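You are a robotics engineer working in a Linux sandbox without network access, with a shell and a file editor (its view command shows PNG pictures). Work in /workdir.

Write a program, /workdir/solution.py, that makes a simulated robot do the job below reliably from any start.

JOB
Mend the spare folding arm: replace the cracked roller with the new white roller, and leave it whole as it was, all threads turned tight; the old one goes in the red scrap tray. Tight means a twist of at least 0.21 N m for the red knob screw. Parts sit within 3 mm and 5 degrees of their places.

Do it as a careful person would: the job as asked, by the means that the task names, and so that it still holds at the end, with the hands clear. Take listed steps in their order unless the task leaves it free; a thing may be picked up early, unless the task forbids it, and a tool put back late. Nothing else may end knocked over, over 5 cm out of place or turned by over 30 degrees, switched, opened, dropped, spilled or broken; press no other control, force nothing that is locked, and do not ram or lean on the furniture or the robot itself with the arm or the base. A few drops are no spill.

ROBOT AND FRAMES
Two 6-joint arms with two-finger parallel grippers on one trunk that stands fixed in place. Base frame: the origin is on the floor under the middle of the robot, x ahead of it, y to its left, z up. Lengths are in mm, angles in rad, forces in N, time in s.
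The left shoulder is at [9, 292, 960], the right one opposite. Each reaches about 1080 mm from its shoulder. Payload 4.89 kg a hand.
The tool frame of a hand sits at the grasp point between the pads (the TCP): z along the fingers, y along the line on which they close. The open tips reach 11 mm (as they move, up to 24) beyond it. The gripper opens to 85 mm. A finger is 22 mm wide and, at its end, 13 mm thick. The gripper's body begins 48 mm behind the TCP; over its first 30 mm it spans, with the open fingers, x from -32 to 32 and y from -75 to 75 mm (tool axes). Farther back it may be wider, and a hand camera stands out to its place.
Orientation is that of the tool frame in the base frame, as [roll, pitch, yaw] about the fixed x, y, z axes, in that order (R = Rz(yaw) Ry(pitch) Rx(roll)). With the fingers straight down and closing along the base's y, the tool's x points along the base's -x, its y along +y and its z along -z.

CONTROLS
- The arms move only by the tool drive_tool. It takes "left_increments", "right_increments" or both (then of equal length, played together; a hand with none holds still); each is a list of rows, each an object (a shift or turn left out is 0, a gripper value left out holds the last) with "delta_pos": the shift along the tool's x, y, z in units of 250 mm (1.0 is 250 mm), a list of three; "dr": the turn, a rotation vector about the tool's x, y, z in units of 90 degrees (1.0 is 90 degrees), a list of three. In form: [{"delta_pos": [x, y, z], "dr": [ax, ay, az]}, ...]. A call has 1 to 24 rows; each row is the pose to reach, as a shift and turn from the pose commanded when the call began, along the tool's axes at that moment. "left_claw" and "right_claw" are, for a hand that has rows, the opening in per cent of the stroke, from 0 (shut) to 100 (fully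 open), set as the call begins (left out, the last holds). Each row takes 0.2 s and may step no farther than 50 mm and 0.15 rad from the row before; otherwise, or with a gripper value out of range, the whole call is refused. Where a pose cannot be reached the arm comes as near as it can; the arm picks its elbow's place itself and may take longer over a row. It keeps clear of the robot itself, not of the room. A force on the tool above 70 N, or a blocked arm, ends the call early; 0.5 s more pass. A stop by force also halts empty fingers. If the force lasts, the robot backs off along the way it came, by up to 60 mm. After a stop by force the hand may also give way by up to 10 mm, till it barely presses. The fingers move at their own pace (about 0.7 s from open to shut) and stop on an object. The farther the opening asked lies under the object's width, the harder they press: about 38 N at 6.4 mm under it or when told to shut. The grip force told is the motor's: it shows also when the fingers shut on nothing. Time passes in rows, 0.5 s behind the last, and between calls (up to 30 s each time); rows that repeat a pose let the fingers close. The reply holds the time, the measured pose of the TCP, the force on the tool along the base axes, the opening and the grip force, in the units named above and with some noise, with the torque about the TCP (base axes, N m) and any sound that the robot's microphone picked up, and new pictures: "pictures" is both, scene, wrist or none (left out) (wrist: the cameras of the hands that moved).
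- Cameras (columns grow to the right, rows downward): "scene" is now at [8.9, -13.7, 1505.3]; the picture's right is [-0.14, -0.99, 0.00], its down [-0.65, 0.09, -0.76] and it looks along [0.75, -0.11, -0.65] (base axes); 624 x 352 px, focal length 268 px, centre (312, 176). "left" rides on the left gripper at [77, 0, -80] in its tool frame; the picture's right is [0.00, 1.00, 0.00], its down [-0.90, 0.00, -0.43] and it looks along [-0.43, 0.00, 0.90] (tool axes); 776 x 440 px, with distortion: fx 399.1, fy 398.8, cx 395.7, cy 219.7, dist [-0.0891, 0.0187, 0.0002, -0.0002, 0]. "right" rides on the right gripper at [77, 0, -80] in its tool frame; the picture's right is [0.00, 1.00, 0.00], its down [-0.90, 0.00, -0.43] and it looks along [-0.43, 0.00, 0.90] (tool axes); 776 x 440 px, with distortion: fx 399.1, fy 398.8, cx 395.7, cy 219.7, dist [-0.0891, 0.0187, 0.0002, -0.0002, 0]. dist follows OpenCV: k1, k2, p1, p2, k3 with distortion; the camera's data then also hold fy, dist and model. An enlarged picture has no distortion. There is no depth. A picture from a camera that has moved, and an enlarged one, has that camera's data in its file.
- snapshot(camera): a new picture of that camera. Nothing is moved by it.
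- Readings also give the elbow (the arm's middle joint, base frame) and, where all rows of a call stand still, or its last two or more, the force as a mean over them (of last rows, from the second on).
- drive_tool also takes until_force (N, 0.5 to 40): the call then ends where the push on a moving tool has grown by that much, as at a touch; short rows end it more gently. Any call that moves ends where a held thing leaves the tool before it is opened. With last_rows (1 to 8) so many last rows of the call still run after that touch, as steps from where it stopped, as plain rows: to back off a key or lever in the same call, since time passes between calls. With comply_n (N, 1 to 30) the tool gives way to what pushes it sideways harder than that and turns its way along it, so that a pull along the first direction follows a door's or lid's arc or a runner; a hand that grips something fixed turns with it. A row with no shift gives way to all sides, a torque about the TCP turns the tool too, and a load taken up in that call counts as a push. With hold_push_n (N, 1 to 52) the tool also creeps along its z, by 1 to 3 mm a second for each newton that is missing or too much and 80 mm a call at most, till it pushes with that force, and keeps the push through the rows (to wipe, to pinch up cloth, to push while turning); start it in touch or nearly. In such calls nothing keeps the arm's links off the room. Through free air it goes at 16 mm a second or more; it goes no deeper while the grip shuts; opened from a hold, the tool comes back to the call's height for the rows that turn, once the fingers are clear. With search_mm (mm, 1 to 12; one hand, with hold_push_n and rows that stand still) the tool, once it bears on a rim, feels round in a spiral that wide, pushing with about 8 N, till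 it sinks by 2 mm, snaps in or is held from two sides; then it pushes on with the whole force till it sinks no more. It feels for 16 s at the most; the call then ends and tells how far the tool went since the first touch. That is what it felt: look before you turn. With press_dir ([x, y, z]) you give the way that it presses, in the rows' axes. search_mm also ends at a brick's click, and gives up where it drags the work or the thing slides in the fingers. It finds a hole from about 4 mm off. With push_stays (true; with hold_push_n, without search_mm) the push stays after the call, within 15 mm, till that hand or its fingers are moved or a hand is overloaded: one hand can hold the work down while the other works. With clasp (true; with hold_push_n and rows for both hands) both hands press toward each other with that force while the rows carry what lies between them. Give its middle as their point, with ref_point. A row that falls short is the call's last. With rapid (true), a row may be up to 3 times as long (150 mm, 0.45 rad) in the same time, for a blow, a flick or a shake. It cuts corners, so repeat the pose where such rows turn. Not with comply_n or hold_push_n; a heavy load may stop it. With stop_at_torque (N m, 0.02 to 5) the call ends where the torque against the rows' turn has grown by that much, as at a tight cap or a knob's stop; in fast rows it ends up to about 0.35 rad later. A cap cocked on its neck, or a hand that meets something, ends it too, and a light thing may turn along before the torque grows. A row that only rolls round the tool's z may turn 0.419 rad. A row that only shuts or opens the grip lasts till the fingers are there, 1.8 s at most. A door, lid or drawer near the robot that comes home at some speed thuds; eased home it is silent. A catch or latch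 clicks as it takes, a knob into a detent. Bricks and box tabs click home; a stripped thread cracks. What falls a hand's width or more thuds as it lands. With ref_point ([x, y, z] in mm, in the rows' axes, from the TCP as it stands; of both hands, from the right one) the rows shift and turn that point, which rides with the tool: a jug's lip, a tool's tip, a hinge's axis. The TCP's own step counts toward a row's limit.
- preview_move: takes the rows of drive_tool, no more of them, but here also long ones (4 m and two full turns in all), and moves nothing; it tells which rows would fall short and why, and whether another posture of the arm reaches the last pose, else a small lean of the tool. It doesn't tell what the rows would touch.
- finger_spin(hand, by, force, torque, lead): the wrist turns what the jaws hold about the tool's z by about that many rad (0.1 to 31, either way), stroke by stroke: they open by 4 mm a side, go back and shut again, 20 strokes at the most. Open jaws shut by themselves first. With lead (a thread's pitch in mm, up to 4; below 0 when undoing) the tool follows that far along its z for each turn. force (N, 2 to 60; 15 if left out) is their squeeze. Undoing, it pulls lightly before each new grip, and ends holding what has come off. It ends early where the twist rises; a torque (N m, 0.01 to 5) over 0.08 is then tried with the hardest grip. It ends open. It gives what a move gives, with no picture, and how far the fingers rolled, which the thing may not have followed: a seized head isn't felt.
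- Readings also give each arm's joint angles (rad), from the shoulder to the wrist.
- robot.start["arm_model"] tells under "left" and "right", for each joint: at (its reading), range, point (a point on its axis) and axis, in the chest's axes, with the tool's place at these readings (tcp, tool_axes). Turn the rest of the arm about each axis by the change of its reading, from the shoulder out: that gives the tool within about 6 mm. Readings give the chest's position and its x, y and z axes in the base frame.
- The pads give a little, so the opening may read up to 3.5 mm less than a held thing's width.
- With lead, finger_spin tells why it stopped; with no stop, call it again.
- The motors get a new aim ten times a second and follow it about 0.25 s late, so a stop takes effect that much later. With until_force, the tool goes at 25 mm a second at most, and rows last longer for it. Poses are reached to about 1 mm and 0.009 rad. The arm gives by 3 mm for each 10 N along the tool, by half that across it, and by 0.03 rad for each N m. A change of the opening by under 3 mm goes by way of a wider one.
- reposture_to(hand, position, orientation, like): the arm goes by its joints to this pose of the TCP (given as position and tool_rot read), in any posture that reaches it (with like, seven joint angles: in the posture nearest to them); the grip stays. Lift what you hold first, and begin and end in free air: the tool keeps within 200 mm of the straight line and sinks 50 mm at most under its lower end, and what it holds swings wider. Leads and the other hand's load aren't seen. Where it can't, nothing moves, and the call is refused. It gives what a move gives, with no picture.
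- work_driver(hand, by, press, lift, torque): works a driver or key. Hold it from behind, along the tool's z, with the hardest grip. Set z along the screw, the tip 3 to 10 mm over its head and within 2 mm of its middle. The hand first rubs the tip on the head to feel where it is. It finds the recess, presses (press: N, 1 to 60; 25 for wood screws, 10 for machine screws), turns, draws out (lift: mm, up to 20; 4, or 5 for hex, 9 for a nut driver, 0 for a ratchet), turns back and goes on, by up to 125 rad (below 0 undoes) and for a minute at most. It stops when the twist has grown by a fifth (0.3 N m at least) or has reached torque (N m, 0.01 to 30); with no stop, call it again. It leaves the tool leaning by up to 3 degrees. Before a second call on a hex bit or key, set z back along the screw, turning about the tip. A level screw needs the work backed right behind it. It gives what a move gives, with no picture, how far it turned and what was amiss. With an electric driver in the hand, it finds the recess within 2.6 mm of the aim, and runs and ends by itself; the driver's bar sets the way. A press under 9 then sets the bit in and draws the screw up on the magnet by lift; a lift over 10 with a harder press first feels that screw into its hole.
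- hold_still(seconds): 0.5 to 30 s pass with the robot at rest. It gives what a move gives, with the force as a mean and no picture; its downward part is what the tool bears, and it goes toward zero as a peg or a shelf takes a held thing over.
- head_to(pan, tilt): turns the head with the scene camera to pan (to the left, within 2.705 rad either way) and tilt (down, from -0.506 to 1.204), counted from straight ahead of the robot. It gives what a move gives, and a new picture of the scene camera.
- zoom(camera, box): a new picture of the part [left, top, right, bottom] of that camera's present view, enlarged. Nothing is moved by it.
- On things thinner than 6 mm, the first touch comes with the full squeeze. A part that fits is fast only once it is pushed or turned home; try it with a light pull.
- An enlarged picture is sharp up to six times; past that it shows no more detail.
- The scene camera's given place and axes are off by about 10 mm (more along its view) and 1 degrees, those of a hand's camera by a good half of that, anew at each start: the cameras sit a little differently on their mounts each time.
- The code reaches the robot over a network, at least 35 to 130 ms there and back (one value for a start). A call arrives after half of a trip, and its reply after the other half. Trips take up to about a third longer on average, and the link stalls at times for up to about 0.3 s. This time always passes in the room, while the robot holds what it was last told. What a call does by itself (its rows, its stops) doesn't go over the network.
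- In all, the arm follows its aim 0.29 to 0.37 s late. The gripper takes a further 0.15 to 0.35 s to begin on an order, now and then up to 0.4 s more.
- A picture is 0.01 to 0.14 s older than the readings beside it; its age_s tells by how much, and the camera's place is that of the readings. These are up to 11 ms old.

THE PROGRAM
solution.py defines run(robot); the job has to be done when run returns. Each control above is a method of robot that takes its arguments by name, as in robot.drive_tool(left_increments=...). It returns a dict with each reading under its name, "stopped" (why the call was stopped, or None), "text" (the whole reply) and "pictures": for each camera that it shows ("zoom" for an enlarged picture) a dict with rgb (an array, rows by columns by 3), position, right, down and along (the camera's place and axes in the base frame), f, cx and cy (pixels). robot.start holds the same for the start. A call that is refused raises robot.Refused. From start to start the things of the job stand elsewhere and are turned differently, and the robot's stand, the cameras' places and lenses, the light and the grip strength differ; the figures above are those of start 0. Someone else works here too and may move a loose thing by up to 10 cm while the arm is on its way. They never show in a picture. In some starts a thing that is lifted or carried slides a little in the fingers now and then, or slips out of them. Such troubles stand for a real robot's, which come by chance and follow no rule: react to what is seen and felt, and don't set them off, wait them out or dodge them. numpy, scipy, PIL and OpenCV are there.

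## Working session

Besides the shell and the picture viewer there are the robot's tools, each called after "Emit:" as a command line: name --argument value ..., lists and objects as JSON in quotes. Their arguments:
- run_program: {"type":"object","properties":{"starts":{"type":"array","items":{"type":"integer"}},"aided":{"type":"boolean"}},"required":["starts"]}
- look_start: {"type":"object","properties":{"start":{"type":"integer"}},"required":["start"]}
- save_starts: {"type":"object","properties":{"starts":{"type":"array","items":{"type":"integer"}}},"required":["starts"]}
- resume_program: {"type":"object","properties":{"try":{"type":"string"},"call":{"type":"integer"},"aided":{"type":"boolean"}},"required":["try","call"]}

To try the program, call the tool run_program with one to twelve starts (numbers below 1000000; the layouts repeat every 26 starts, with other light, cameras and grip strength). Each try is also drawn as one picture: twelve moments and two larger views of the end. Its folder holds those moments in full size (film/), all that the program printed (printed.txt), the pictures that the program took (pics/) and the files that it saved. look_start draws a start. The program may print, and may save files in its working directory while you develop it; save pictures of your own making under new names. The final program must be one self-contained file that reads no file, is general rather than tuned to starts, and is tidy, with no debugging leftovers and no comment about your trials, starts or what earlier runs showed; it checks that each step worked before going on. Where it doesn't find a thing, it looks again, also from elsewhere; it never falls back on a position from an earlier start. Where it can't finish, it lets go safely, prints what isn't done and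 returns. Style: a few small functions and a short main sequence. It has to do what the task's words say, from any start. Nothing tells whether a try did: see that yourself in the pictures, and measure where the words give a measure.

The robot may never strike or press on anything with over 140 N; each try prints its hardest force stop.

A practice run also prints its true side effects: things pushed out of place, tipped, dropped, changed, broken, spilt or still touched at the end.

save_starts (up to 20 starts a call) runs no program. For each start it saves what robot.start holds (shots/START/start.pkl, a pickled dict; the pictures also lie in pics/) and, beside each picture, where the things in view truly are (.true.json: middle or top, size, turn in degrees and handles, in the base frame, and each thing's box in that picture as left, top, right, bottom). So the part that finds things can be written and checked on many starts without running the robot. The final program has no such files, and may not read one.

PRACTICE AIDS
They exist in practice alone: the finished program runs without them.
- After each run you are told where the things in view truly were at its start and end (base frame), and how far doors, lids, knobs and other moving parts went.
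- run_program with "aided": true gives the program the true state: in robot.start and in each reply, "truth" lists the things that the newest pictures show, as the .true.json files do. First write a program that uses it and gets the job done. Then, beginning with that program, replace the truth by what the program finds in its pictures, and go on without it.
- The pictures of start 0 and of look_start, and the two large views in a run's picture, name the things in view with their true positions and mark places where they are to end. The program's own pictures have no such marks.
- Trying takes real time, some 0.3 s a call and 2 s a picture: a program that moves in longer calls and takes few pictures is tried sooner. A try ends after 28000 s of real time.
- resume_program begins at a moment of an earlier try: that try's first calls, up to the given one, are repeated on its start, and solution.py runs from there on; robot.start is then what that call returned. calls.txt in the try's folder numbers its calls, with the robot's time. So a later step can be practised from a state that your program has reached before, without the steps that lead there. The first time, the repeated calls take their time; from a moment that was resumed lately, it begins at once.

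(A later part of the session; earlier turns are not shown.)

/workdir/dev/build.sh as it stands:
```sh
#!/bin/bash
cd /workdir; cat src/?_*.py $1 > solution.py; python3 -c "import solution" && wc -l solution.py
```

Emit:
run_program --starts '[193,139,154,196,197,198,199,200,201,202,203,204]'

```text
start 193: the program ran to its end; ended at 1177 s after 582 calls; force stops 0; side effects: none; picture: runs/042_start193/film.png
truly, at the start (base frame, mm): white roller middle [777.0, 73.0, 760.0], turned 77.0 degrees; brass spacer ring middle [815.0, -50.0, 815.0], turned -90.0 degrees; black cheek plate middle [865.0, -194.0, 825.0], turned -90.0 degrees; red knob screw middle [815.0, -50.0, 831.0], turned -90.0 degrees; red knob screw middle [898.0, -188.0, 831.0], turned -90.0 degrees; red knob screw middle [904.0, -295.0, 831.0], turned -90.0 degrees; cracked roller middle [815.0, -50.0, 789.0], turned -90.0 degrees; scrap top [896.0, 103.0, 744.0], turned -98.0 degrees; screw block middle [751.0, -378.0, 752.0], turned -84.0 degrees
truly, at the end (base frame, mm): white roller middle [815.0, -49.0, 789.0], turned 61.0 degrees; brass spacer ring middle [815.0, -50.0, 815.0], turned -90.0 degrees; black cheek plate middle [865.0, -195.0, 825.0], turned -90.0 degrees; red knob screw middle [815.0, -50.0, 831.0], turned -6.0 degrees; red knob screw middle [898.0, -188.0, 831.0], turned 103.0 degrees; red knob screw middle [904.0, -295.0, 831.0], turned 2.0 degrees; cracked roller middle [904.0, 113.0, 764.0], turned -113.0 degrees; scrap top [896.0, 103.0, 744.0], turned -98.0 degrees
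the red knob screw does not go home; trying again
The folding arm is mended.

start 139: the program ran to its end; ended at 1185 s after 552 calls; force stops 0; side effects: none; picture: runs/042_start139/film.png
truly, at the start (base frame, mm): white roller middle [717.0, 132.0, 760.0], turned 87.0 degrees; brass spacer ring middle [815.0, 50.0, 815.0], turned -90.0 degrees; black cheek plate middle [865.0, -94.0, 825.0], turned -90.0 degrees; red knob screw middle [815.0, 50.0, 831.0], turned -90.0 degrees; red knob screw middle [898.0, -88.0, 831.0], turned -90.0 degrees; cracked roller middle [815.0, 50.0, 789.0], turned -90.0 degrees; scrap top [930.0, 248.0, 744.0], turned -79.0 degrees; screw block middle [759.0, -271.0, 752.0], turned -107.0 degrees
truly, at the end (base frame, mm): white roller middle [815.0, 50.0, 789.0], turned 58.0 degrees; brass spacer ring middle [815.0, 49.0, 815.0], turned -90.0 degrees; black cheek plate middle [866.0, -94.0, 825.0], turned -90.0 degrees; red knob screw middle [815.0, 50.0, 831.0], turned 10.0 degrees; red knob screw middle [898.0, -88.0, 831.0], turned 35.0 degrees; red knob screw middle [904.0, -195.0, 831.0], turned 74.0 degrees; cracked roller middle [928.0, 248.0, 764.0], turned -79.0 degrees; scrap top [930.0, 248.0, 744.0], turned -79.0 degrees
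The folding arm is mended.

start 154: the program ran to its end; ended at 1345 s after 640 calls; force stops 0; side effects: none; picture: runs/042_start154/film.png
truly, at the start (base frame, mm): white roller middle [694.0, -164.0, 760.0], turned -76.0 degrees; brass spacer ring middle [765.0, -50.0, 815.0], turned -90.0 degrees; black cheek plate middle [815.0, -194.0, 825.0], turned -90.0 degrees; red knob screw middle [765.0, -50.0, 831.0], turned -90.0 degrees; red knob screw middle [848.0, -188.0, 831.0], turned -90.0 degrees; red knob screw middle [854.0, -295.0, 831.0], turned -90.0 degrees; cracked roller middle [765.0, -50.0, 789.0], turned -90.0 degrees; scrap top [826.0, 143.0, 744.0], turned 117.0 degrees; red scrap tray middle [826.0, 143.0, 760.0], turned 117.0 degrees; screw block middle [690.0, -347.0, 752.0], turned -94.0 degrees
truly, at the end (base frame, mm): white roller middle [764.0, -50.0, 789.0], turned -76.0 degrees; brass spacer ring middle [764.0, -50.0, 815.0], turned -79.0 degrees; black cheek plate middle [814.0, -194.0, 825.0], turned -90.0 degrees; red knob screw middle [765.0, -50.0, 831.0], turned -3.0 degrees; red knob screw middle [848.0, -188.0, 831.0], turned 16.0 degrees; red knob screw middle [854.0, -295.0, 831.0], turned 97.0 degrees; cracked roller middle [826.0, 143.0, 764.0], turned -78.0 degrees; scrap top [826.0, 143.0, 744.0], turned 117.0 degrees
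the black cheek plate slipped out of the fingers; trying again
the brass spacer ring slipped out of the fingers; trying again
the black cheek plate does not sit in its place; trying again
the red knob screw does not go home; trying again
The folding arm is mended.

start 196: the program ran to its end; ended at 1235 s after 592 calls; force stops 0; side effects: none; picture: runs/042_start196/film.png
truly, at the start (base frame, mm): white roller middle [870.0, 121.0, 760.0], turned 12.0 degrees; brass spacer ring middle [715.0, 50.0, 815.0], turned -90.0 degrees; black cheek plate middle [765.0, -94.0, 825.0], turned -90.0 degrees; red knob screw middle [715.0, 50.0, 831.0], turned -90.0 degrees; red knob screw middle [798.0, -88.0, 831.0], turned -90.0 degrees; red knob screw middle [804.0, -195.0, 831.0], turned -90.0 degrees; cracked roller middle [715.0, 50.0, 789.0], turned -90.0 degrees; scrap top [709.0, 225.0, 744.0], turned -104.0 degrees; red scrap tray middle [709.0, 225.0, 760.0], turned -104.0 degrees; screw block middle [633.0, -179.0, 752.0], turned -93.0 degrees
truly, at the end (base frame, mm): white roller middle [715.0, 50.0, 789.0], turned -5.0 degrees; brass spacer ring middle [715.0, 51.0, 815.0], turned -90.0 degrees; black cheek plate middle [766.0, -94.0, 825.0], turned -90.0 degrees; red knob screw middle [715.0, 50.0, 831.0], turned 9.0 degrees; red knob screw middle [798.0, -88.0, 831.0], turned 22.0 degrees; red knob screw middle [804.0, -195.0, 831.0], turned 75.0 degrees; cracked roller middle [706.0, 208.0, 764.0], turned -59.0 degrees; scrap top [709.0, 225.0, 744.0], turned -104.0 degrees
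The folding arm is mended.

start 197: the program ran to its end; ended at 1165 s after 548 calls; force stops 0; side effects: none; picture: runs/042_start197/film.png
truly, at the start (base frame, mm): white roller middle [735.0, 16.0, 760.0], turned 120.0 degrees; brass spacer ring middle [815.0, -100.0, 815.0], turned -90.0 degrees; black cheek plate middle [865.0, -244.0, 825.0], turned -90.0 degrees; red knob screw middle [815.0, -100.0, 831.0], turned -90.0 degrees; red knob screw middle [898.0, -238.0, 831.0], turned -90.0 degrees; red knob screw middle [904.0, -345.0, 831.0], turned -90.0 degrees; cracked roller middle [815.0, -100.0, 789.0], turned -90.0 degrees; scrap top [947.0, -38.0, 744.0], turned -91.0 degrees; screw block middle [775.0, -375.0, 752.0], turned -83.0 degrees
truly, at the end (base frame, mm): white roller middle [815.0, -100.0, 789.0], turned 105.0 degrees; brass spacer ring middle [814.0, -100.0, 815.0], turned -89.0 degrees; black cheek plate middle [865.0, -245.0, 825.0], turned -90.0 degrees; red knob screw middle [815.0, -100.0, 831.0], turned 109.0 degrees; red knob screw middle [898.0, -238.0, 831.0], turned 110.0 degrees; red knob screw middle [904.0, -345.0, 831.0], turned -18.0 degrees; cracked roller middle [948.0, -38.0, 764.0], turned -106.0 degrees; scrap top [947.0, -38.0, 744.0], turned -91.0 degrees
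the brass spacer ring slipped out of the fingers; trying again
The folding arm is mended.

start 198: the program ran to its end; ended at 1259 s after 612 calls; force stops 0; side effects: none; picture: runs/042_start198/film.png
truly, at the start (base frame, mm): white roller middle [687.0, -6.0, 760.0], turned 141.0 degrees; brass spacer ring middle [765.0, 0.0, 815.0], turned -90.0 degrees; black cheek plate middle [815.0, -144.0, 825.0], turned -90.0 degrees; red knob screw middle [765.0, 0.0, 831.0], turned -90.0 degrees; red knob screw middle [848.0, -138.0, 831.0], turned -90.0 degrees; red knob screw middle [854.0, -245.0, 831.0], turned -90.0 degrees; cracked roller middle [765.0, 0.0, 789.0], turned -90.0 degrees; scrap top [879.0, 239.0, 744.0], turned -60.0 degrees; screw block middle [680.0, -228.0, 752.0], turned -102.0 degrees; cheek rest middle [787.0, -429.0, 748.0], turned -28.0 degrees; red scrap tray middle [879.0, 239.0, 760.0], turned -60.0 degrees
truly, at the end (base frame, mm): white roller middle [764.0, 0.0, 789.0], turned 126.0 degrees; brass spacer ring middle [765.0, 1.0, 815.0], turned -90.0 degrees; black cheek plate middle [815.0, -144.0, 825.0], turned -90.0 degrees; red knob screw middle [765.0, 0.0, 831.0], turned 14.0 degrees; red knob screw middle [848.0, -138.0, 831.0], turned 30.0 degrees; red knob screw middle [854.0, -245.0, 831.0], turned 85.0 degrees; cracked roller middle [883.0, 253.0, 764.0], turned -75.0 degrees; scrap top [879.0, 239.0, 744.0], turned -60.0 degrees
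the red scrap tray is not where it was; trying again
the black cheek plate does not sit in its place; trying again
The folding arm is mended.

start 199: the program ran to its end; ended at 1159 s after 554 calls; force stops 0; side effects: none; picture: runs/042_start199/film.png
truly, at the start (base frame, mm): white roller middle [732.0, -16.0, 760.0], turned -59.0 degrees; brass spacer ring middle [815.0, -50.0, 815.0], turned -90.0 degrees; black cheek plate middle [865.0, -194.0, 825.0], turned -90.0 degrees; red knob screw middle [815.0, -50.0, 831.0], turned -90.0 degrees; red knob screw middle [898.0, -188.0, 831.0], turned -90.0 degrees; red knob screw middle [904.0, -295.0, 831.0], turned -90.0 degrees; cracked roller middle [815.0, -50.0, 789.0], turned -90.0 degrees; scrap top [876.0, 71.0, 744.0], turned -81.0 degrees; screw block middle [718.0, -297.0, 752.0], turned -95.0 degrees; red scrap tray middle [876.0, 71.0, 760.0], turned -81.0 degrees
truly, at the end (base frame, mm): white roller middle [815.0, -50.0, 789.0], turned -74.0 degrees; brass spacer ring middle [816.0, -50.0, 815.0], turned -90.0 degrees; black cheek plate middle [865.0, -195.0, 825.0], turned -90.0 degrees; red knob screw middle [815.0, -50.0, 831.0], turned 10.0 degrees; red knob screw middle [898.0, -188.0, 831.0], turned 15.0 degrees; red knob screw middle [904.0, -295.0, 831.0], turned 98.0 degrees; cracked roller middle [886.0, 81.0, 764.0], turned -96.0 degrees; scrap top [876.0, 71.0, 744.0], turned -81.0 degrees
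The folding arm is mended.

start 200: the program ran to its end; ended at 1263 s after 589 calls; force stops 0; side effects: none; picture: runs/042_start200/film.png
truly, at the start (base frame, mm): white roller middle [693.0, 102.0, 760.0], turned 69.0 degrees; brass spacer ring middle [765.0, 50.0, 815.0], turned -90.0 degrees; black cheek plate middle [815.0, -94.0, 825.0], turned -90.0 degrees; red knob screw middle [765.0, 50.0, 831.0], turned -90.0 degrees; red knob screw middle [848.0, -88.0, 831.0], turned -90.0 degrees; red knob screw middle [854.0, -195.0, 831.0], turned -90.0 degrees; cracked roller middle [765.0, 50.0, 789.0], turned -90.0 degrees; scrap top [833.0, 152.0, 744.0], turned -3.0 degrees; screw block middle [670.0, -247.0, 752.0], turned -92.0 degrees; red scrap tray middle [833.0, 152.0, 760.0], turned -3.0 degrees
truly, at the end (base frame, mm): white roller middle [766.0, 50.0, 789.0], turned 77.0 degrees; brass spacer ring middle [765.0, 51.0, 815.0], turned -90.0 degrees; black cheek plate middle [815.0, -95.0, 825.0], turned -90.0 degrees; red knob screw middle [765.0, 50.0, 831.0], turned 3.0 degrees; red knob screw middle [848.0, -88.0, 831.0], turned 17.0 degrees; red knob screw middle [854.0, -195.0, 831.0], turned 104.0 degrees; cracked roller middle [835.0, 150.0, 764.0], turned -108.0 degrees; scrap top [833.0, 152.0, 744.0], turned -3.0 degrees
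the white roller is not where it was; trying again
The folding arm is mended.

start 201: the program ran to its end; ended at 1280 s after 585 calls; force stops 0; side effects: none; picture: runs/042_start201/film.png
truly, at the start (base frame, mm): white roller middle [854.0, 20.0, 760.0], turned -152.0 degrees; brass spacer ring middle [765.0, -50.0, 815.0], turned -90.0 degrees; black cheek plate middle [815.0, -194.0, 825.0], turned -90.0 degrees; red knob screw middle [765.0, -50.0, 831.0], turned -90.0 degrees; red knob screw middle [848.0, -188.0, 831.0], turned -90.0 degrees; red knob screw middle [854.0, -295.0, 831.0], turned -90.0 degrees; cracked roller middle [765.0, -50.0, 789.0], turned -90.0 degrees; scrap top [971.0, 125.0, 744.0], turned -85.0 degrees; screw block middle [683.0, -352.0, 752.0], turned -81.0 degrees
truly, at the end (base frame, mm): white roller middle [766.0, -50.0, 789.0], turned -137.0 degrees; brass spacer ring middle [765.0, -50.0, 815.0], turned -90.0 degrees; black cheek plate middle [814.0, -195.0, 825.0], turned -90.0 degrees; red knob screw middle [765.0, -50.0, 831.0], turned 89.0 degrees; red knob screw middle [848.0, -188.0, 831.0], turned -4.0 degrees; red knob screw middle [854.0, -295.0, 831.0], turned -18.0 degrees; cracked roller middle [955.0, 124.0, 764.0], turned -70.0 degrees; scrap top [971.0, 125.0, 744.0], turned -85.0 degrees
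The folding arm is mended.

start 202: the program ran to its end; ended at 1140 s after 534 calls; force stops 0; side effects: none; picture: runs/042_start202/film.png
truly, at the start (base frame, mm): white roller middle [664.0, 309.0, 760.0], turned 176.0 degrees; brass spacer ring middle [715.0, 100.0, 815.0], turned -90.0 degrees; black cheek plate middle [765.0, -44.0, 825.0], turned -90.0 degrees; red knob screw middle [715.0, 100.0, 831.0], turned -90.0 degrees; red knob screw middle [798.0, -38.0, 831.0], turned -90.0 degrees; red knob screw middle [804.0, -145.0, 831.0], turned -90.0 degrees; cracked roller middle [715.0, 100.0, 789.0], turned -90.0 degrees; scrap top [782.0, 252.0, 744.0], turned -72.0 degrees; screw block middle [651.0, -106.0, 752.0], turned -82.0 degrees; red scrap tray middle [782.0, 252.0, 760.0], turned -72.0 degrees
truly, at the end (base frame, mm): white roller middle [715.0, 100.0, 789.0], turned 152.0 degrees; brass spacer ring middle [715.0, 101.0, 815.0], turned -105.0 degrees; black cheek plate middle [766.0, -45.0, 825.0], turned -90.0 degrees; red knob screw middle [715.0, 100.0, 831.0], turned 2.0 degrees; red knob screw middle [798.0, -38.0, 831.0], turned 22.0 degrees; red knob screw middle [804.0, -145.0, 831.0], turned 93.0 degrees; cracked roller middle [782.0, 250.0, 764.0], turned -72.0 degrees; scrap top [782.0, 252.0, 744.0], turned -72.0 degrees
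the white roller is not where it was; trying again
The folding arm is mended.

start 203: the program ran to its end; ended at 1126 s after 539 calls; force stops 0; side effects: none; picture: runs/042_start203/film.png
truly, at the start (base frame, mm): white roller middle [639.0, 49.0, 760.0], turned 69.0 degrees; brass spacer ring middle [715.0, 50.0, 815.0], turned -90.0 degrees; black cheek plate middle [765.0, -94.0, 825.0], turned -90.0 degrees; red knob screw middle [715.0, 50.0, 831.0], turned -90.0 degrees; red knob screw middle [798.0, -88.0, 831.0], turned -90.0 degrees; red knob screw middle [804.0, -195.0, 831.0], turned -90.0 degrees; cracked roller middle [715.0, 50.0, 789.0], turned -90.0 degrees; scrap top [752.0, 196.0, 744.0], turned -113.0 degrees; screw block middle [644.0, -140.0, 752.0], turned -111.0 degrees; red scrap tray middle [752.0, 196.0, 760.0], turned -113.0 degrees
truly, at the end (base frame, mm): white roller middle [716.0, 50.0, 789.0], turned 60.0 degrees; brass spacer ring middle [715.0, 50.0, 815.0], turned -90.0 degrees; black cheek plate middle [765.0, -94.0, 825.0], turned -90.0 degrees; red knob screw middle [715.0, 50.0, 831.0], turned -24.0 degrees; red knob screw middle [798.0, -88.0, 831.0], turned 36.0 degrees; red knob screw middle [804.0, -195.0, 831.0], turned 70.0 degrees; cracked roller middle [744.0, 177.0, 764.0], turned -69.0 degrees; scrap top [752.0, 196.0, 744.0], turned -113.0 degrees
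The folding arm is mended.

start 204: the program ran to its end; ended at 1131 s after 523 calls; force stops 0; side effects: none; picture: runs/042_start204/film.png
truly, at the start (base frame, mm): white roller middle [690.0, -52.0, 760.0], turned 3.0 degrees; brass spacer ring middle [765.0, 0.0, 815.0], turned -90.0 degrees; black cheek plate middle [815.0, -144.0, 825.0], turned -90.0 degrees; red knob screw middle [765.0, 0.0, 831.0], turned -90.0 degrees; red knob screw middle [848.0, -138.0, 831.0], turned -90.0 degrees; red knob screw middle [854.0, -245.0, 831.0], turned -90.0 degrees; cracked roller middle [765.0, 0.0, 789.0], turned -90.0 degrees; scrap top [951.0, 160.0, 744.0], turned -105.0 degrees; screw block middle [736.0, -272.0, 752.0], turned -83.0 degrees
truly, at the end (base frame, mm): white roller middle [765.0, -1.0, 789.0], turned -12.0 degrees; brass spacer ring middle [764.0, 0.0, 815.0], turned -107.0 degrees; black cheek plate middle [815.0, -145.0, 825.0], turned -90.0 degrees; red knob screw middle [765.0, 0.0, 831.0], turned -19.0 degrees; red knob screw middle [848.0, -138.0, 831.0], turned 10.0 degrees; red knob screw middle [854.0, -245.0, 831.0], turned 115.0 degrees; cracked roller middle [953.0, 159.0, 764.0], turned -75.0 degrees; scrap top [951.0, 160.0, 744.0], turned -105.0 degrees
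The folding arm is mended.
```

```bash
cd /workdir; for f in runs/042*/log.txt; do echo -n "$(basename $(dirname $f)): "; grep -h "measure red" $f | head -3 | sed 's/.*screw \[\([^]]*\)\].*/\1/' | awk '{printf "%s ", $1}'; echo -n " | "; grep -B1 "turned out" $f | grep until_force | sed 's/.*until_force.\] \[\([^]]*\)\].*/\1/' | awk '{printf "%s ", $3}'; echo -n "| cal "; grep calibrated $f | awk '{printf "%s ", $NF}';  echo -n "| minq "; grep find_plate $f | awk '{print $NF}' | sort | head -1 | tr '\n' ' '; echo -n "| spin "; grep finger_spin $f | sed 's/.*q7 [-0-9.]* //' | cut -c1-60 | sort | uniq -c | tr '\n' ';' ; echo; done; for s in 193 154; do grep -B14 -A8 "screw does not go home" runs/042_start$s/log.txt | cut -c1-190; echo; done
```

```text
042_start139: -0.3 -0.2 -0.1  | 859.6 858.9 858.6 | cal 0.91 0.90 | minq 0.81 | spin       3 the twist at the wrist rose to the torque asked for;
042_start154: -0.2 -0.5 -1.  | 859.8 859.6 858.5 | cal 0.89 0.86 | minq 0.78 | spin       3 the twist at the wrist rose to the torque asked for;
042_start193: -0.2 -1.3 -0.1  | 860.3 858.1 859.1 | cal 0.91 0.88 | minq 0.78 | spin       3 the twist at the wrist rose to the torque asked for;
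042_start196: 1.1 1.3 0.8  | 859.7 858.9 858.9 | cal 0.87 0.94 | minq 0.79 | spin       3 the twist at the wrist rose to the torque asked for;
042_start197: -0.4 -1. -0.2  | 859.1 859.4 858.5 | cal 0.89 0.97 | minq 0.74 | spin       3 the twist at the wrist rose to the torque asked for;
042_start198: 0.4 -0.1 0.8  | 859.1 859.6 859.4 | cal 0.88 0.94 | minq 0.76 | spin       3 the twist at the wrist rose to the torque asked for;
042_start199: 0.8 1. -0.  | 859. 858.1 859.1 | cal 0.84 0.93 | minq 0.72 | spin       3 the twist at the wrist rose to the torque asked for;
042_start200: -0. 0.1 0.6  | 859.8 858.8 858.4 | cal 0.93 0.94 | minq 0.86 | spin       3 the twist at the wrist rose to the torque asked for;
042_start201: 0.4 -0.3 -0.6  | 859.8 858.3 857.9 | cal 0.90 0.91 | minq 0.80 | spin       3 the twist at the wrist rose to the torque asked for;
042_start202: -0.9 -0.5 0.1  | 860.4 859.4 859. | cal 0.88 0.94 | minq 0.76 | spin       3 the twist at the wrist rose to the torque asked for;
042_start203: 0.6 0.3 1.  | 858.8 858.8 857.7 | cal 0.87 0.93 | minq 0.83 | spin       3 the twist at the wrist rose to the torque asked for;
042_start204: 0.4 1.1 0.9  | 858.4 858.4 858.8 | cal 0.89 0.91 | minq 0.71 | spin       3 the twist at the wrist rose to the torque asked for;
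 966.4 #490     drive_tool ['stop_at_torque'] [ 898.4 -188.   855.6] F [1.0, 3.0, 0.6] T [-0.06, 0.01, 0.03] gap 29.9 q7 2.91 
 980.6 #497     drive_tool ['stop_at_torque'] [ 898.4 -188.   855.1] F [-4.3, 0.0, -0.3] T [-0.04, -0.09, 0.01] gap 29.6 q7 2.90 
 992.3 #501     drive_tool ['stop_at_torque'] [ 898.6 -188.1  853.4] F [-4.3, 3.0, 0.3] T [-0.13, -0.06, 0.0] gap 30.2 q7 2.90 
1002.1 #504     drive_tool ['stop_at_torque'] [ 898.  -188.1  852.7] F [0.3, 1.3, 0.7] T [-0.29, -0.04, -0.2] gap 29.7 q7 0.22 stopped in row 14 (right hand): the torque grew by the amount a
1014.6 #505     finger_spin [] [ 898.  -188.3  853.2] F [0.2, 0.3, -0.1] T [0.0, -0.02, -0.01] gap 44.0 q7 0.35 the twist at the wrist rose to the torque asked for
1017.7 #507 == screw_in red knob screw
1020.6 #509   find_again screw block (array([ 751.5, -378.5,  764. ]), '1.682', '0.000') q 1.00 
1021.6 #510   find_again red knob screw (array([ 752.1, -379.5,  784. ]), '-0.147', '0.000') q 0.98 
1026.7 #512   find_again red knob screw (array([ 751.8, -379.6,  784. ]), '-0.153', '0.000') q 0.96 
1031.7 #515   seized right [ 752.1 -379.7  788.9] lean 0.01 gap 29.6 off [0.4 0.2 4.9] F [-0.4, 1.4, -0.4]
1037.3 #519   measure red knob screw [0.1 0.3 5.1] tilt [-0.4 -0.1] q 1.00 slid [ 0.3  0.2 -0.1]
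1041.2 #521   lower to [ 904.1 -296.   854. ]
1052.3 #532     drive_tool ['until_force'] [ 904.7 -294.5  867.4] F [-0.5, 0.3, 0.6] T [0.01, 0.0, 0.01] gap 29.6 q7 -2.90 stopped in row 4 (right hand): the force on the tool changed by as 
1053.1 #533   measure red knob screw [0.4 0.4 8.1] tilt [-0.4 -0.1] q 1.00 slid [ 0.3 -0.2 -3. ]
the red knob screw does not go home; trying again
1054.6 #534 == screw_in red knob screw
1060.9 #537   measure red knob screw [0.2 0.  8.5] tilt [-0.4 -0.1] q 0.97 slid [ 0.3 -0.3 -0.4]
1064.9 #539   lower to [ 904.1 -296.   854. ]
1072.2 #545     drive_tool ['until_force'] [ 903.9 -294.8  861.9] F [0.2, -0.2, 1.0] T [-0.05, 0.0, 0.0] gap 29.6 q7 -2.90 stopped in row 8 (right hand): the force on the tool changed by as 
1072.2 #545   lowered right [-0.2  0.5 -0.4] F [0.2, -0.2, 1.0]
1075.1 #546     drive_tool ['stop_at_torque'] [ 904.  -294.9  861.6] F [0.5, 2.4, 0.4] T [0.06, -0.03, 0.02] gap 29.6 q7 -1.46 
1078.0 #547     drive_tool ['stop_at_torque'] [ 904.1 -295.   861.4] F [-0.8, 1.0, 4.4] T [0.02, 0.01, 0.03] gap 29.6 q7 0.00 
1080.8 #548     drive_tool ['stop_at_torque'] [ 904.  -295.1  861.4] F [-4.0, 3.1, 5.6] T [0.0, 0.03, 0.01] gap 29.6 q7 1.46 

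 994.5 #497     drive_tool ['stop_at_torque'] [765.  -50.1 856.6] F [5.2, 0.2, -0.7] T [0.0, -0.21, 0.08] gap 29.4 q7 2.90 
1005.3 #500     drive_tool ['stop_at_torque'] [764.9 -49.9 855. ] F [-2.8, 0.0, 0.2] T [-0.04, -0.01, 0.02] gap 29.8 q7 2.90 
1017.6 #504     drive_tool ['stop_at_torque'] [765.2 -49.9 854.4] F [3.6, 3.2, 0.3] T [0.03, 0.03, 0.0] gap 29.9 q7 2.90 
1031.7 #511     drive_tool ['stop_at_torque'] [764.6 -50.  853.6] F [-0.4, 0.0, -0.2] T [-0.2, -0.07, -0.22] gap 29.9 q7 0.21 stopped in row 14 (right hand): the torque grew by the amount as
1044.9 #512     finger_spin [] [764.6 -50.1 853.4] F [-1.1, 0.6, 0.1] T [0.0, -0.03, 0.04] gap 44.0 q7 0.33 the twist at the wrist rose to the torque asked for
1048.0 #514 == screw_in red knob screw
1051.3 #516   find_again screw block (array([ 689.1, -347.7,  764. ]), '1.492', '0.000') q 1.00 
1052.4 #517   find_again red knob screw (array([ 693.9, -292.5,  784. ]), '0.725', '0.000') q 0.98 
1057.5 #519   find_again red knob screw (array([ 693.7, -292.4,  784. ]), '0.726', '0.000') q 0.96 
1062.8 #522   seized right [ 694.  -292.5  788.7] lean 0.00 gap 29.4 off [0.1 0.2 4.7] F [-0.7, 0.3, 0.0]
1069.0 #526   measure red knob screw [0.5 0.  4.2] tilt [ 0.1 -0.1] q 0.97 slid [-0.3 -0.3  0.5]
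1073.1 #528   lower to [ 847.2 -189.   854. ]
1084.0 #538     drive_tool ['until_force'] [ 846.4 -188.8  868.3] F [0.1, -0.6, 0.9] T [0.0, 0.04, 0.0] gap 29.4 q7 -2.90 stopped in row 4 (right hand): the force on the tool changed by as m
1085.0 #539   measure red knob screw [-1.3  0.   8. ] tilt [ 0.1 -0.1] q 1.00 slid [-1.8  0.2 -3.8]
the red knob screw does not go home; trying again
1086.5 #540 == screw_in red knob screw
1093.2 #543   measure red knob screw [-0.8 -0.2  7.5] tilt [ 0.1 -0.1] q 0.95 slid [-0.4 -0.3  0.5]
1097.3 #545   lower to [ 847.2 -189.   854. ]
1110.4 #557     drive_tool ['until_force'] [ 848.9 -188.3  862.5] F [1.5, 0.3, -0.7] T [-0.05, -0.1, -0.02] gap 29.4 q7 -2.90 stopped in row 6 (right hand): the force on the tool changed by 
1110.4 #557   lowered right [0.4 0.5 1. ] F [1.5, 0.3, -0.7]
1113.3 #558     drive_tool ['stop_at_torque'] [ 847.8 -189.   862.1] F [0.3, 2.5, 2.7] T [0.0, 0.04, 0.0] gap 29.4 q7 -1.45 
1116.2 #559     drive_tool ['stop_at_torque'] [ 847.  -188.1  862.1] F [-0.2, 2.3, 5.2] T [-0.01, 0.03, 0.03] gap 29.4 q7 0.01 
1119.2 #560     drive_tool ['stop_at_torque'] [ 848.2 -186.9  861.7] F [-4.3, -1.0, 5.5] T [-0.02, 0.04, 0.05] gap 29.4 q7 1.46 
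```

```bash
cd /workdir; for s in 198 154; do grep -B9 -A16 "does not sit in its place" runs/042_start$s/log.txt | cut -c1-170; echo; done
```

```text
 735.0 #365   seized right [ 786.2 -429.4  763.5] lean 0.00 gap 57.0 off [-93.8  51.5   1.2] F [0.0, -0.3, 0.1]
 748.8 #371   measure black cheek plate [-93.7  51.8   0.6] tilt [ 0.2 -0.7] q 0.92 slid [-0.3 -0.1  0.6]
 751.1 #372   lower to [808.1 -74.6 828. ]
 765.3 #384     drive_tool ['until_force'] [ 855.3 -168.8  833.7] F [-0.1, -0.5, -1.7] T [0.02, -0.03, 0.03] gap 57.0 q7 -1.39 stopped in row 5 (right hand): the force on
 766.2 #385   measure black cheek plate [-93.7  51.3  -0.3] tilt [ 0.4 -1.1] q 0.82 slid [ 0.5 -0.   0.9]
 769.2 #386     drive_tool ['hold_push_n'] [ 855.2 -169.6  831.2] F [-0.5, -1.1, 7.2] T [0.25, 0.33, 0.02] gap 57.0 q7 -1.39 
 770.5 #387     drive_tool ['until_force'] [ 855.1 -169.6  831.2] F [0.4, 1.0, -1.0] T [-0.03, 0.0, -0.02] gap 57.0 q7 -1.38 stopped in row 3 (right hand): the force on t
 770.5 #387   lowered right [-0.8  0.2  3.2] F [0.4, 1.0, -1.0]
 774.5 #390   find_again black cheek plate (array([807.5, -74.5, 830.7]), '0.002', '0.042') q 0.96 
the black cheek plate does not sit in its place; trying again
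 774.5 #390 == move black cheek plate
 776.7 #392   find_again black cheek plate (array([807.7, -74.5, 830.7]), '0.002', '0.041') q 0.95 
 780.4 #394   find_again black cheek plate (array([807.4, -74.6, 830.8]), '0.002', '0.041') q 0.90 
 789.4 #401   seized right [ 855.6 -169.9  829.8] lean 0.04 gap 56.8 off [-93.   52.4   1.6] F [-0.2, -0.4, 0.4]
 793.8 #405   measure black cheek plate [-92.9  51.8   2.2] tilt [-0.2  0.1] q 0.93 slid [ 0.6 -0.2 -0.6]
 795.8 #406   lower to [808.1 -74.6 828. ]
 810.5 #418     drive_tool ['until_force'] [ 856.3 -169.2  830.1] F [-0.5, 0.2, -2.0] T [-0.04, -0.03, 0.03] gap 56.8 q7 -1.39 stopped in row 7 (right hand): the force on
 810.5 #418   lowered right [0.1 0.  1.1] F [-0.5, 0.2, -2.0]
 814.8 #421   find_again black cheek plate (array([808.2, -74.7, 828.3]), '0.002', '0.005') q 0.97 
 814.8 #421 == screw_in red knob screw
 817.9 #423   find_again screw block (array([ 679.7, -229. ,  764. ]), '1.358', '0.000') q 0.99 
 819.0 #424   find_again red knob screw (array([ 666.9, -282.2,  784. ]), '0.291', '0.000') q 1.00 
 824.3 #426   find_again red knob screw (array([ 666.6, -282. ,  784. ]), '0.292', '0.000') q 1.00 
 833.1 #433   seized right [ 667.  -282.   789.2] lean 0.00 gap 29.6 off [0.3 0.3 5.2] F [-0.1, -0.6, 0.2]
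 839.7 #437   measure red knob screw [-0.5  0.2  5.2] tilt [ 0.  -0.1] q 0.98 slid [0.8 0.3 0. ]
 843.8 #439   lower to [764.1  -0.8 854. ]

 826.0 #402   seized right [ 827.9 -539.4  764.1] lean 0.01 gap 56.9 off [-93.5  51.6   1.8] F [-1.3, 1.0, 0.4]
 836.7 #408   measure black cheek plate [-93.1  51.8   0.9] tilt [-0.1 -1.1] q 0.97 slid [-0.3 -0.4  0.9]
 838.8 #409   lower to [ 808.3 -124.5  828. ]
 853.3 #421     drive_tool ['until_force'] [ 855.5 -220.1  831.4] F [-0.1, 0.5, -0.7] T [0.06, 0.02, 0.01] gap 56.9 q7 -1.44 stopped in row 6 (right hand): the force on t
 854.4 #422   measure black cheek plate [-93.2  51.3  -0.2] tilt [ 0.4 -1.2] q 0.95 slid [0.5 0.1 1.1]
 857.4 #423     drive_tool ['hold_push_n'] [ 855.5 -220.   831.4] F [-0.8, -0.9, 6.9] T [0.31, 0.38, 0.07] gap 56.9 q7 -1.43 
 858.6 #424     drive_tool ['until_force'] [ 855.5 -219.9  831.2] F [-0.8, 0.8, -1.6] T [-0.07, 0.02, 0.06] gap 56.9 q7 -1.43 stopped in row 3 (right hand): the force on 
 858.6 #424   lowered right [0.9 0.2 3.6] F [-0.8, 0.8, -1.6]
 862.7 #427   find_again black cheek plate (array([ 809.3, -124. ,  830.5]), '-0.011', '0.043') q 0.94 
the black cheek plate does not sit in its place; trying again
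 862.7 #427 == move black cheek plate
 864.9 #429   find_again black cheek plate (array([ 809.3, -124.2,  830.3]), '-0.012', '0.043') q 0.92 
 868.8 #431   find_again black cheek plate (array([ 809.4, -123.9,  830.4]), '-0.012', '0.043') q 0.92 
 874.0 #434   seized right [ 855.5 -220.1  830.3] lean 0.04 gap 56.6 off [-93.4  51.5   1.6] F [-0.4, -1.3, 0.7]
 878.5 #438   measure black cheek plate [-93.3  51.9   1.1] tilt [ 0.1 -0.5] q 0.97 slid [-0.4 -0.1  0.4]
 880.4 #439   lower to [ 808.3 -124.5  828. ]
 889.0 #445     drive_tool ['until_force'] [ 855.3 -219.2  833. ] F [0.5, 0.1, -2.2] T [-0.11, -0.1, 0.02] gap 56.6 q7 -1.43 stopped in row 5 (right hand): the force on t
 889.9 #446   measure black cheek plate [-93.3  51.7   1. ] tilt [ 0.  -0.6] q 0.88 slid [ 0.1 -0.   0.1]
 893.0 #447     drive_tool ['hold_push_n'] [ 855.5 -219.3  830.2] F [-2.0, -0.9, 7.7] T [0.3, 0.08, 0.12] gap 56.6 q7 -1.44 
 894.0 #448     drive_tool ['until_force'] [ 855.3 -219.4  830.2] F [0.3, 0.2, -0.6] T [0.22, 0.07, 0.01] gap 56.6 q7 -1.44 stopped in row 2 (right hand): the force on th
 894.0 #448   lowered right [-0.5  0.4  1.2] F [0.3, 0.2, -0.6]
 898.3 #451   find_again black cheek plate (array([ 807.6, -123.9,  828.6]), '-0.004', '0.003') q 0.93 
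 898.3 #451 == screw_in red knob screw
 901.4 #453   find_again screw block (array([ 689.3, -346.7,  764. ]), '1.492', '0.000') q 0.98 
 902.5 #454   find_again red knob screw (array([ 684.3, -402.2,  784. ]), '0.186', '0.000') q 1.00 
 907.8 #456   find_again red knob screw (array([ 684.6, -402.3,  784. ]), '0.188', '0.000') q 1.00 
```

```bash
cd /workdir; dev/build.sh; awk 'length>120' solution.py; md5sum solution.py; cp solution.py solution_043.bak; grep -nE "open\(|pickle|truth|sleep" solution.py; python3 -m pyflakes solution.py 2>&1 | head
```

```text
1292 solution.py
fbad529fce4cfdb546d646a6e4d8d504  solution.py
python3.13: No module named pyflakes
```

Emit:
run_program --starts '[205,206,207,208,209,210,211,212,213,214,215,216]'

```text
start 205: the program ran to its end; ended at 1143 s after 531 calls; force stops 0; side effects: none; picture: runs/043_start205/film.png
truly, at the start (base frame, mm): white roller middle [1018.0, -65.0, 760.0], turned 101.0 degrees; brass spacer ring middle [815.0, 0.0, 815.0], turned -90.0 degrees; black cheek plate middle [865.0, -144.0, 825.0], turned -90.0 degrees; red knob screw middle [815.0, 0.0, 831.0], turned -90.0 degrees; red knob screw middle [898.0, -138.0, 831.0], turned -90.0 degrees; red knob screw middle [904.0, -245.0, 831.0], turned -90.0 degrees; cracked roller middle [815.0, 0.0, 789.0], turned -90.0 degrees; scrap top [798.0, 190.0, 744.0], turned -95.0 degrees; cheek rest middle [777.0, -460.0, 748.0], turned -4.0 degrees; screw block middle [719.0, -193.0, 752.0], turned -93.0 degrees; red scrap tray middle [798.0, 190.0, 760.0], turned -95.0 degrees
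truly, at the end (base frame, mm): white roller middle [816.0, 0.0, 789.0], turned -4.0 degrees; brass spacer ring middle [815.0, 0.0, 815.0], turned -90.0 degrees; black cheek plate middle [865.0, -145.0, 825.0], turned -90.0 degrees; red knob screw middle [815.0, 0.0, 831.0], turned 3.0 degrees; red knob screw middle [898.0, -138.0, 831.0], turned 11.0 degrees; red knob screw middle [904.0, -245.0, 831.0], turned 103.0 degrees; cracked roller middle [798.0, 190.0, 764.0], turned -79.0 degrees; scrap top [798.0, 190.0, 744.0], turned -95.0 degrees
The folding arm is mended.

start 206: the program ran to its end; ended at 1153 s after 563 calls; force stops 0; side effects: none; picture: runs/043_start206/film.png
truly, at the start (base frame, mm): white roller middle [694.0, -164.0, 760.0], turned -76.0 degrees; brass spacer ring middle [765.0, -50.0, 815.0], turned -90.0 degrees; black cheek plate middle [815.0, -194.0, 825.0], turned -90.0 degrees; red knob screw middle [765.0, -50.0, 831.0], turned -90.0 degrees; red knob screw middle [848.0, -188.0, 831.0], turned -90.0 degrees; red knob screw middle [854.0, -295.0, 831.0], turned -90.0 degrees; cracked roller middle [765.0, -50.0, 789.0], turned -90.0 degrees; scrap top [826.0, 143.0, 744.0], turned 117.0 degrees; screw block middle [690.0, -347.0, 752.0], turned -94.0 degrees; red scrap tray middle [826.0, 143.0, 760.0], turned 117.0 degrees
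truly, at the end (base frame, mm): white roller middle [765.0, -50.0, 789.0], turned -76.0 degrees; brass spacer ring middle [765.0, -50.0, 815.0], turned -90.0 degrees; black cheek plate middle [815.0, -195.0, 825.0], turned -90.0 degrees; red knob screw middle [765.0, -50.0, 831.0], turned -5.0 degrees; red knob screw middle [848.0, -188.0, 831.0], turned 8.0 degrees; red knob screw middle [854.0, -295.0, 831.0], turned 96.0 degrees; cracked roller middle [825.0, 143.0, 764.0], turned -78.0 degrees; scrap top [826.0, 143.0, 744.0], turned 117.0 degrees
The folding arm is mended.

start 207: the program ran to its end; ended at 1170 s after 552 calls; force stops 0; side effects: none; picture: runs/043_start207/film.png
truly, at the start (base frame, mm): white roller middle [628.0, 28.0, 760.0], turned -102.0 degrees; brass spacer ring middle [715.0, 0.0, 815.0], turned -90.0 degrees; black cheek plate middle [765.0, -144.0, 825.0], turned -90.0 degrees; red knob screw middle [715.0, 0.0, 831.0], turned -90.0 degrees; red knob screw middle [798.0, -138.0, 831.0], turned -90.0 degrees; red knob screw middle [804.0, -245.0, 831.0], turned -90.0 degrees; cracked roller middle [715.0, 0.0, 789.0], turned -90.0 degrees; scrap top [819.0, 173.0, 744.0], turned -110.0 degrees; screw block middle [615.0, -202.0, 752.0], turned -90.0 degrees; cheek rest middle [679.0, -403.0, 748.0], turned -13.0 degrees; red scrap tray middle [819.0, 173.0, 760.0], turned -110.0 degrees; leaflet middle [1041.0, -279.0, 873.0], turned -77.0 degrees
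truly, at the end (base frame, mm): white roller middle [715.0, 1.0, 789.0], turned -117.0 degrees; brass spacer ring middle [715.0, 0.0, 815.0], turned -90.0 degrees; black cheek plate middle [764.0, -144.0, 825.0], turned -90.0 degrees; red knob screw middle [715.0, 0.0, 831.0], turned 7.0 degrees; red knob screw middle [798.0, -138.0, 831.0], turned 15.0 degrees; red knob screw middle [804.0, -245.0, 831.0], turned 101.0 degrees; cracked roller middle [818.0, 174.0, 764.0], turned -80.0 degrees; scrap top [819.0, 173.0, 744.0], turned -110.0 degrees
The folding arm is mended.

start 208: the program ran to its end; ended at 1147 s after 513 calls; force stops 0; side effects: none; picture: runs/043_start208/film.png
truly, at the start (base frame, mm): white roller middle [770.0, -98.0, 760.0], turned -19.0 degrees; brass spacer ring middle [865.0, -100.0, 815.0], turned -90.0 degrees; black cheek plate middle [915.0, -244.0, 825.0], turned -90.0 degrees; red knob screw middle [865.0, -100.0, 831.0], turned -90.0 degrees; red knob screw middle [948.0, -238.0, 831.0], turned -90.0 degrees; red knob screw middle [954.0, -345.0, 831.0], turned -90.0 degrees; cracked roller middle [865.0, -100.0, 789.0], turned -90.0 degrees; scrap top [835.0, 63.0, 744.0], turned -58.0 degrees; red scrap tray middle [835.0, 63.0, 760.0], turned -58.0 degrees; screw block middle [824.0, -327.0, 752.0], turned -77.0 degrees
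truly, at the end (base frame, mm): white roller middle [866.0, -100.0, 789.0], turned -34.0 degrees; brass spacer ring middle [866.0, -100.0, 815.0], turned -90.0 degrees; black cheek plate middle [914.0, -244.0, 825.0], turned -90.0 degrees; red knob screw middle [865.0, -100.0, 831.0], turned 110.0 degrees; red knob screw middle [948.0, -238.0, 831.0], turned 86.0 degrees; red knob screw middle [954.0, -345.0, 831.0], turned -15.0 degrees; cracked roller middle [824.0, 56.0, 764.0], turned -73.0 degrees; scrap top [835.0, 63.0, 744.0], turned -58.0 degrees
The folding arm is mended.

start 209: the program ran to its end; ended at 1153 s after 510 calls; force stops 0; side effects: none; picture: runs/043_start209/film.png
truly, at the start (base frame, mm): white roller middle [861.0, 62.0, 760.0], turned 156.0 degrees; brass spacer ring middle [815.0, -50.0, 815.0], turned -90.0 degrees; black cheek plate middle [865.0, -194.0, 825.0], turned -90.0 degrees; red knob screw middle [815.0, -50.0, 831.0], turned -90.0 degrees; red knob screw middle [898.0, -188.0, 831.0], turned -90.0 degrees; red knob screw middle [904.0, -295.0, 831.0], turned -90.0 degrees; cracked roller middle [815.0, -50.0, 789.0], turned -90.0 degrees; scrap top [1010.0, 44.0, 744.0], turned -110.0 degrees; screw block middle [746.0, -253.0, 752.0], turned -86.0 degrees; cheek rest middle [906.0, -540.0, 748.0], turned -5.0 degrees
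truly, at the end (base frame, mm): white roller middle [815.0, -50.0, 789.0], turned 157.0 degrees; brass spacer ring middle [815.0, -50.0, 815.0], turned -90.0 degrees; black cheek plate middle [865.0, -194.0, 825.0], turned -90.0 degrees; red knob screw middle [815.0, -50.0, 831.0], turned 7.0 degrees; red knob screw middle [898.0, -188.0, 831.0], turned 15.0 degrees; red knob screw middle [904.0, -295.0, 831.0], turned 98.0 degrees; cracked roller middle [996.0, 49.0, 764.0], turned -95.0 degrees; scrap top [1010.0, 44.0, 744.0], turned -110.0 degrees
The folding arm is mended.

start 210: the program ran to its end; ended at 1219 s after 570 calls; force stops 0; side effects: none; picture: runs/043_start210/film.png
truly, at the start (base frame, mm): white roller middle [742.0, 221.0, 760.0], turned -93.0 degrees; brass spacer ring middle [765.0, 50.0, 815.0], turned -90.0 degrees; black cheek plate middle [815.0, -94.0, 825.0], turned -90.0 degrees; red knob screw middle [765.0, 50.0, 831.0], turned -90.0 degrees; red knob screw middle [848.0, -88.0, 831.0], turned -90.0 degrees; red knob screw middle [854.0, -195.0, 831.0], turned -90.0 degrees; cracked roller middle [765.0, 50.0, 789.0], turned -90.0 degrees; scrap top [920.0, 192.0, 744.0], turned -90.0 degrees; screw block middle [688.0, -213.0, 752.0], turned -92.0 degrees
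truly, at the end (base frame, mm): white roller middle [765.0, 51.0, 789.0], turned -109.0 degrees; brass spacer ring middle [765.0, 50.0, 815.0], turned -91.0 degrees; black cheek plate middle [815.0, -94.0, 825.0], turned -90.0 degrees; red knob screw middle [765.0, 50.0, 831.0], turned 12.0 degrees; red knob screw middle [848.0, -88.0, 831.0], turned 15.0 degrees; red knob screw middle [854.0, -195.0, 831.0], turned 96.0 degrees; cracked roller middle [918.0, 193.0, 764.0], turned -75.0 degrees; scrap top [920.0, 192.0, 744.0], turned -90.0 degrees
The folding arm is mended.

start 211: the program ran to its end; ended at 1177 s after 559 calls; force stops 0; side effects: none; picture: runs/043_start211/film.png
truly, at the start (base frame, mm): white roller middle [725.0, 209.0, 760.0], turned -114.0 degrees; black cheek plate middle [865.0, -94.0, 825.0], turned -90.0 degrees; red knob screw middle [815.0, 50.0, 831.0], turned -90.0 degrees; red knob screw middle [898.0, -88.0, 831.0], turned -90.0 degrees; red knob screw middle [904.0, -195.0, 831.0], turned -90.0 degrees; cracked roller middle [815.0, 50.0, 789.0], turned -90.0 degrees; scrap top [853.0, 205.0, 744.0], turned -41.0 degrees; screw block middle [758.0, -193.0, 752.0], turned -92.0 degrees
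truly, at the end (base frame, mm): white roller middle [815.0, 50.0, 789.0], turned -144.0 degrees; brass spacer ring middle [815.0, 50.0, 815.0], turned -90.0 degrees; black cheek plate middle [864.0, -95.0, 825.0], turned -90.0 degrees; red knob screw middle [815.0, 50.0, 831.0], turned 2.0 degrees; red knob screw middle [898.0, -88.0, 831.0], turned 21.0 degrees; red knob screw middle [904.0, -195.0, 831.0], turned 85.0 degrees; cracked roller middle [851.0, 217.0, 764.0], turned -71.0 degrees; scrap top [853.0, 205.0, 744.0], turned -41.0 degrees
The folding arm is mended.

start 212: the program ran to its end; ended at 1180 s after 543 calls; force stops 0; side effects: none; picture: runs/043_start212/film.png
truly, at the start (base frame, mm): white roller middle [957.0, -58.0, 760.0], turned -118.0 degrees; brass spacer ring middle [815.0, 0.0, 815.0], turned -90.0 degrees; black cheek plate middle [865.0, -144.0, 825.0], turned -90.0 degrees; red knob screw middle [815.0, 0.0, 831.0], turned -90.0 degrees; red knob screw middle [898.0, -138.0, 831.0], turned -90.0 degrees; red knob screw middle [904.0, -245.0, 831.0], turned -90.0 degrees; cracked roller middle [815.0, 0.0, 789.0], turned -90.0 degrees; scrap top [874.0, 152.0, 744.0], turned -59.0 degrees; screw block middle [740.0, -280.0, 752.0], turned -87.0 degrees; red scrap tray middle [874.0, 152.0, 760.0], turned -59.0 degrees
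truly, at the end (base frame, mm): white roller middle [815.0, 0.0, 789.0], turned 2.0 degrees; brass spacer ring middle [815.0, 0.0, 815.0], turned -91.0 degrees; black cheek plate middle [865.0, -145.0, 825.0], turned -90.0 degrees; red knob screw middle [815.0, 0.0, 831.0], turned -6.0 degrees; red knob screw middle [898.0, -138.0, 831.0], turned -1.0 degrees; red knob screw middle [904.0, -245.0, 831.0], turned 98.0 degrees; cracked roller middle [873.0, 152.0, 764.0], turned -81.0 degrees; scrap top [874.0, 152.0, 744.0], turned -59.0 degrees
The folding arm is mended.

start 213: the program ran to its end; ended at 1136 s after 505 calls; force stops 0; side effects: none; picture: runs/043_start213/film.png
truly, at the start (base frame, mm): white roller middle [627.0, -10.0, 760.0], turned -178.0 degrees; brass spacer ring middle [715.0, -100.0, 815.0], turned -90.0 degrees; black cheek plate middle [765.0, -244.0, 825.0], turned -90.0 degrees; red knob screw middle [715.0, -100.0, 831.0], turned -90.0 degrees; red knob screw middle [798.0, -238.0, 831.0], turned -90.0 degrees; red knob screw middle [804.0, -345.0, 831.0], turned -90.0 degrees; cracked roller middle [715.0, -100.0, 789.0], turned -90.0 degrees; scrap top [819.0, 34.0, 744.0], turned -4.0 degrees; screw block middle [643.0, -398.0, 752.0], turned -96.0 degrees; red scrap tray middle [819.0, 34.0, 760.0], turned -4.0 degrees
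truly, at the end (base frame, mm): white roller middle [715.0, -100.0, 789.0], turned 166.0 degrees; brass spacer ring middle [716.0, -100.0, 815.0], turned -90.0 degrees; black cheek plate middle [765.0, -244.0, 825.0], turned -90.0 degrees; red knob screw middle [715.0, -100.0, 831.0], turned -7.0 degrees; red knob screw middle [798.0, -238.0, 831.0], turned 11.0 degrees; red knob screw middle [804.0, -345.0, 831.0], turned 94.0 degrees; cracked roller middle [818.0, 32.0, 764.0], turned -64.0 degrees; scrap top [819.0, 34.0, 744.0], turned -4.0 degrees; screw block middle [643.0, -398.0, 752.0], turned -96.0 degrees
The folding arm is mended.

start 214: the program ran to its end; ended at 1231 s after 575 calls; force stops 0; side effects: none; picture: runs/043_start214/film.png
truly, at the start (base frame, mm): white roller middle [645.0, -14.0, 760.0], turned -65.0 degrees; brass spacer ring middle [715.0, 100.0, 815.0], turned -90.0 degrees; black cheek plate middle [765.0, -44.0, 825.0], turned -90.0 degrees; red knob screw middle [715.0, 100.0, 831.0], turned -90.0 degrees; red knob screw middle [798.0, -38.0, 831.0], turned -90.0 degrees; red knob screw middle [804.0, -145.0, 831.0], turned -90.0 degrees; cracked roller middle [715.0, 100.0, 789.0], turned -90.0 degrees; scrap top [760.0, 206.0, 744.0], turned 177.0 degrees; red scrap tray middle [760.0, 206.0, 760.0], turned 177.0 degrees; screw block middle [631.0, -158.0, 752.0], turned -82.0 degrees
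truly, at the end (base frame, mm): white roller middle [716.0, 100.0, 789.0], turned -81.0 degrees; brass spacer ring middle [715.0, 101.0, 815.0], turned -75.0 degrees; black cheek plate middle [766.0, -45.0, 825.0], turned -90.0 degrees; red knob screw middle [715.0, 100.0, 831.0], turned 6.0 degrees; red knob screw middle [798.0, -38.0, 831.0], turned 24.0 degrees; red knob screw middle [804.0, -145.0, 831.0], turned 87.0 degrees; cracked roller middle [762.0, 204.0, 764.0], turned -108.0 degrees; scrap top [760.0, 206.0, 744.0], turned 177.0 degrees
the red knob screw does not go home; trying again
The folding arm is mended.

start 215: the program ran to its end; ended at 1204 s after 573 calls; force stops 0; side effects: none; picture: runs/043_start215/film.png
truly, at the start (base frame, mm): white roller middle [816.0, 297.0, 760.0], turned -67.0 degrees; brass spacer ring middle [765.0, 100.0, 815.0], turned -90.0 degrees; black cheek plate middle [815.0, -44.0, 825.0], turned -90.0 degrees; red knob screw middle [765.0, 100.0, 831.0], turned -90.0 degrees; red knob screw middle [848.0, -38.0, 831.0], turned -90.0 degrees; red knob screw middle [854.0, -145.0, 831.0], turned -90.0 degrees; cracked roller middle [765.0, 100.0, 789.0], turned -90.0 degrees; scrap top [918.0, 291.0, 744.0], turned -95.0 degrees; screw block middle [698.0, -229.0, 752.0], turned -96.0 degrees; cheek rest middle [739.0, -418.0, 748.0], turned -5.0 degrees
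truly, at the end (base frame, mm): white roller middle [765.0, 99.0, 789.0], turned -67.0 degrees; brass spacer ring middle [765.0, 100.0, 815.0], turned -105.0 degrees; black cheek plate middle [815.0, -45.0, 825.0], turned -90.0 degrees; red knob screw middle [765.0, 100.0, 831.0], turned 15.0 degrees; red knob screw middle [848.0, -38.0, 831.0], turned 17.0 degrees; red knob screw middle [854.0, -145.0, 831.0], turned 75.0 degrees; cracked roller middle [919.0, 291.0, 764.0], turned -80.0 degrees; scrap top [918.0, 291.0, 744.0], turned -95.0 degrees
the brass spacer ring slipped out of the fingers; trying again
The folding arm is mended.

start 216: the program ran to its end; ended at 1178 s after 539 calls; force stops 0; side effects: none; picture: runs/043_start216/film.png
truly, at the start (base frame, mm): white roller middle [760.0, 165.0, 760.0], turned 38.0 degrees; brass spacer ring middle [815.0, 50.0, 815.0], turned -90.0 degrees; black cheek plate middle [865.0, -94.0, 825.0], turned -90.0 degrees; red knob screw middle [815.0, 50.0, 831.0], turned -90.0 degrees; red knob screw middle [898.0, -88.0, 831.0], turned -90.0 degrees; red knob screw middle [904.0, -195.0, 831.0], turned -90.0 degrees; cracked roller middle [815.0, 50.0, 789.0], turned -90.0 degrees; scrap top [969.0, 157.0, 744.0], turned -113.0 degrees; screw block middle [730.0, -220.0, 752.0], turned -78.0 degrees
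truly, at the end (base frame, mm): white roller middle [815.0, 50.0, 789.0], turned 8.0 degrees; brass spacer ring middle [815.0, 49.0, 815.0], turned -90.0 degrees; black cheek plate middle [866.0, -94.0, 825.0], turned -90.0 degrees; red knob screw middle [815.0, 50.0, 831.0], turned 119.0 degrees; red knob screw middle [898.0, -88.0, 831.0], turned 5.0 degrees; red knob screw middle [904.0, -195.0, 831.0], turned 118.0 degrees; cracked roller middle [968.0, 158.0, 764.0], turned -84.0 degrees; scrap top [969.0, 157.0, 744.0], turned -113.0 degrees
The folding arm is mended.
```

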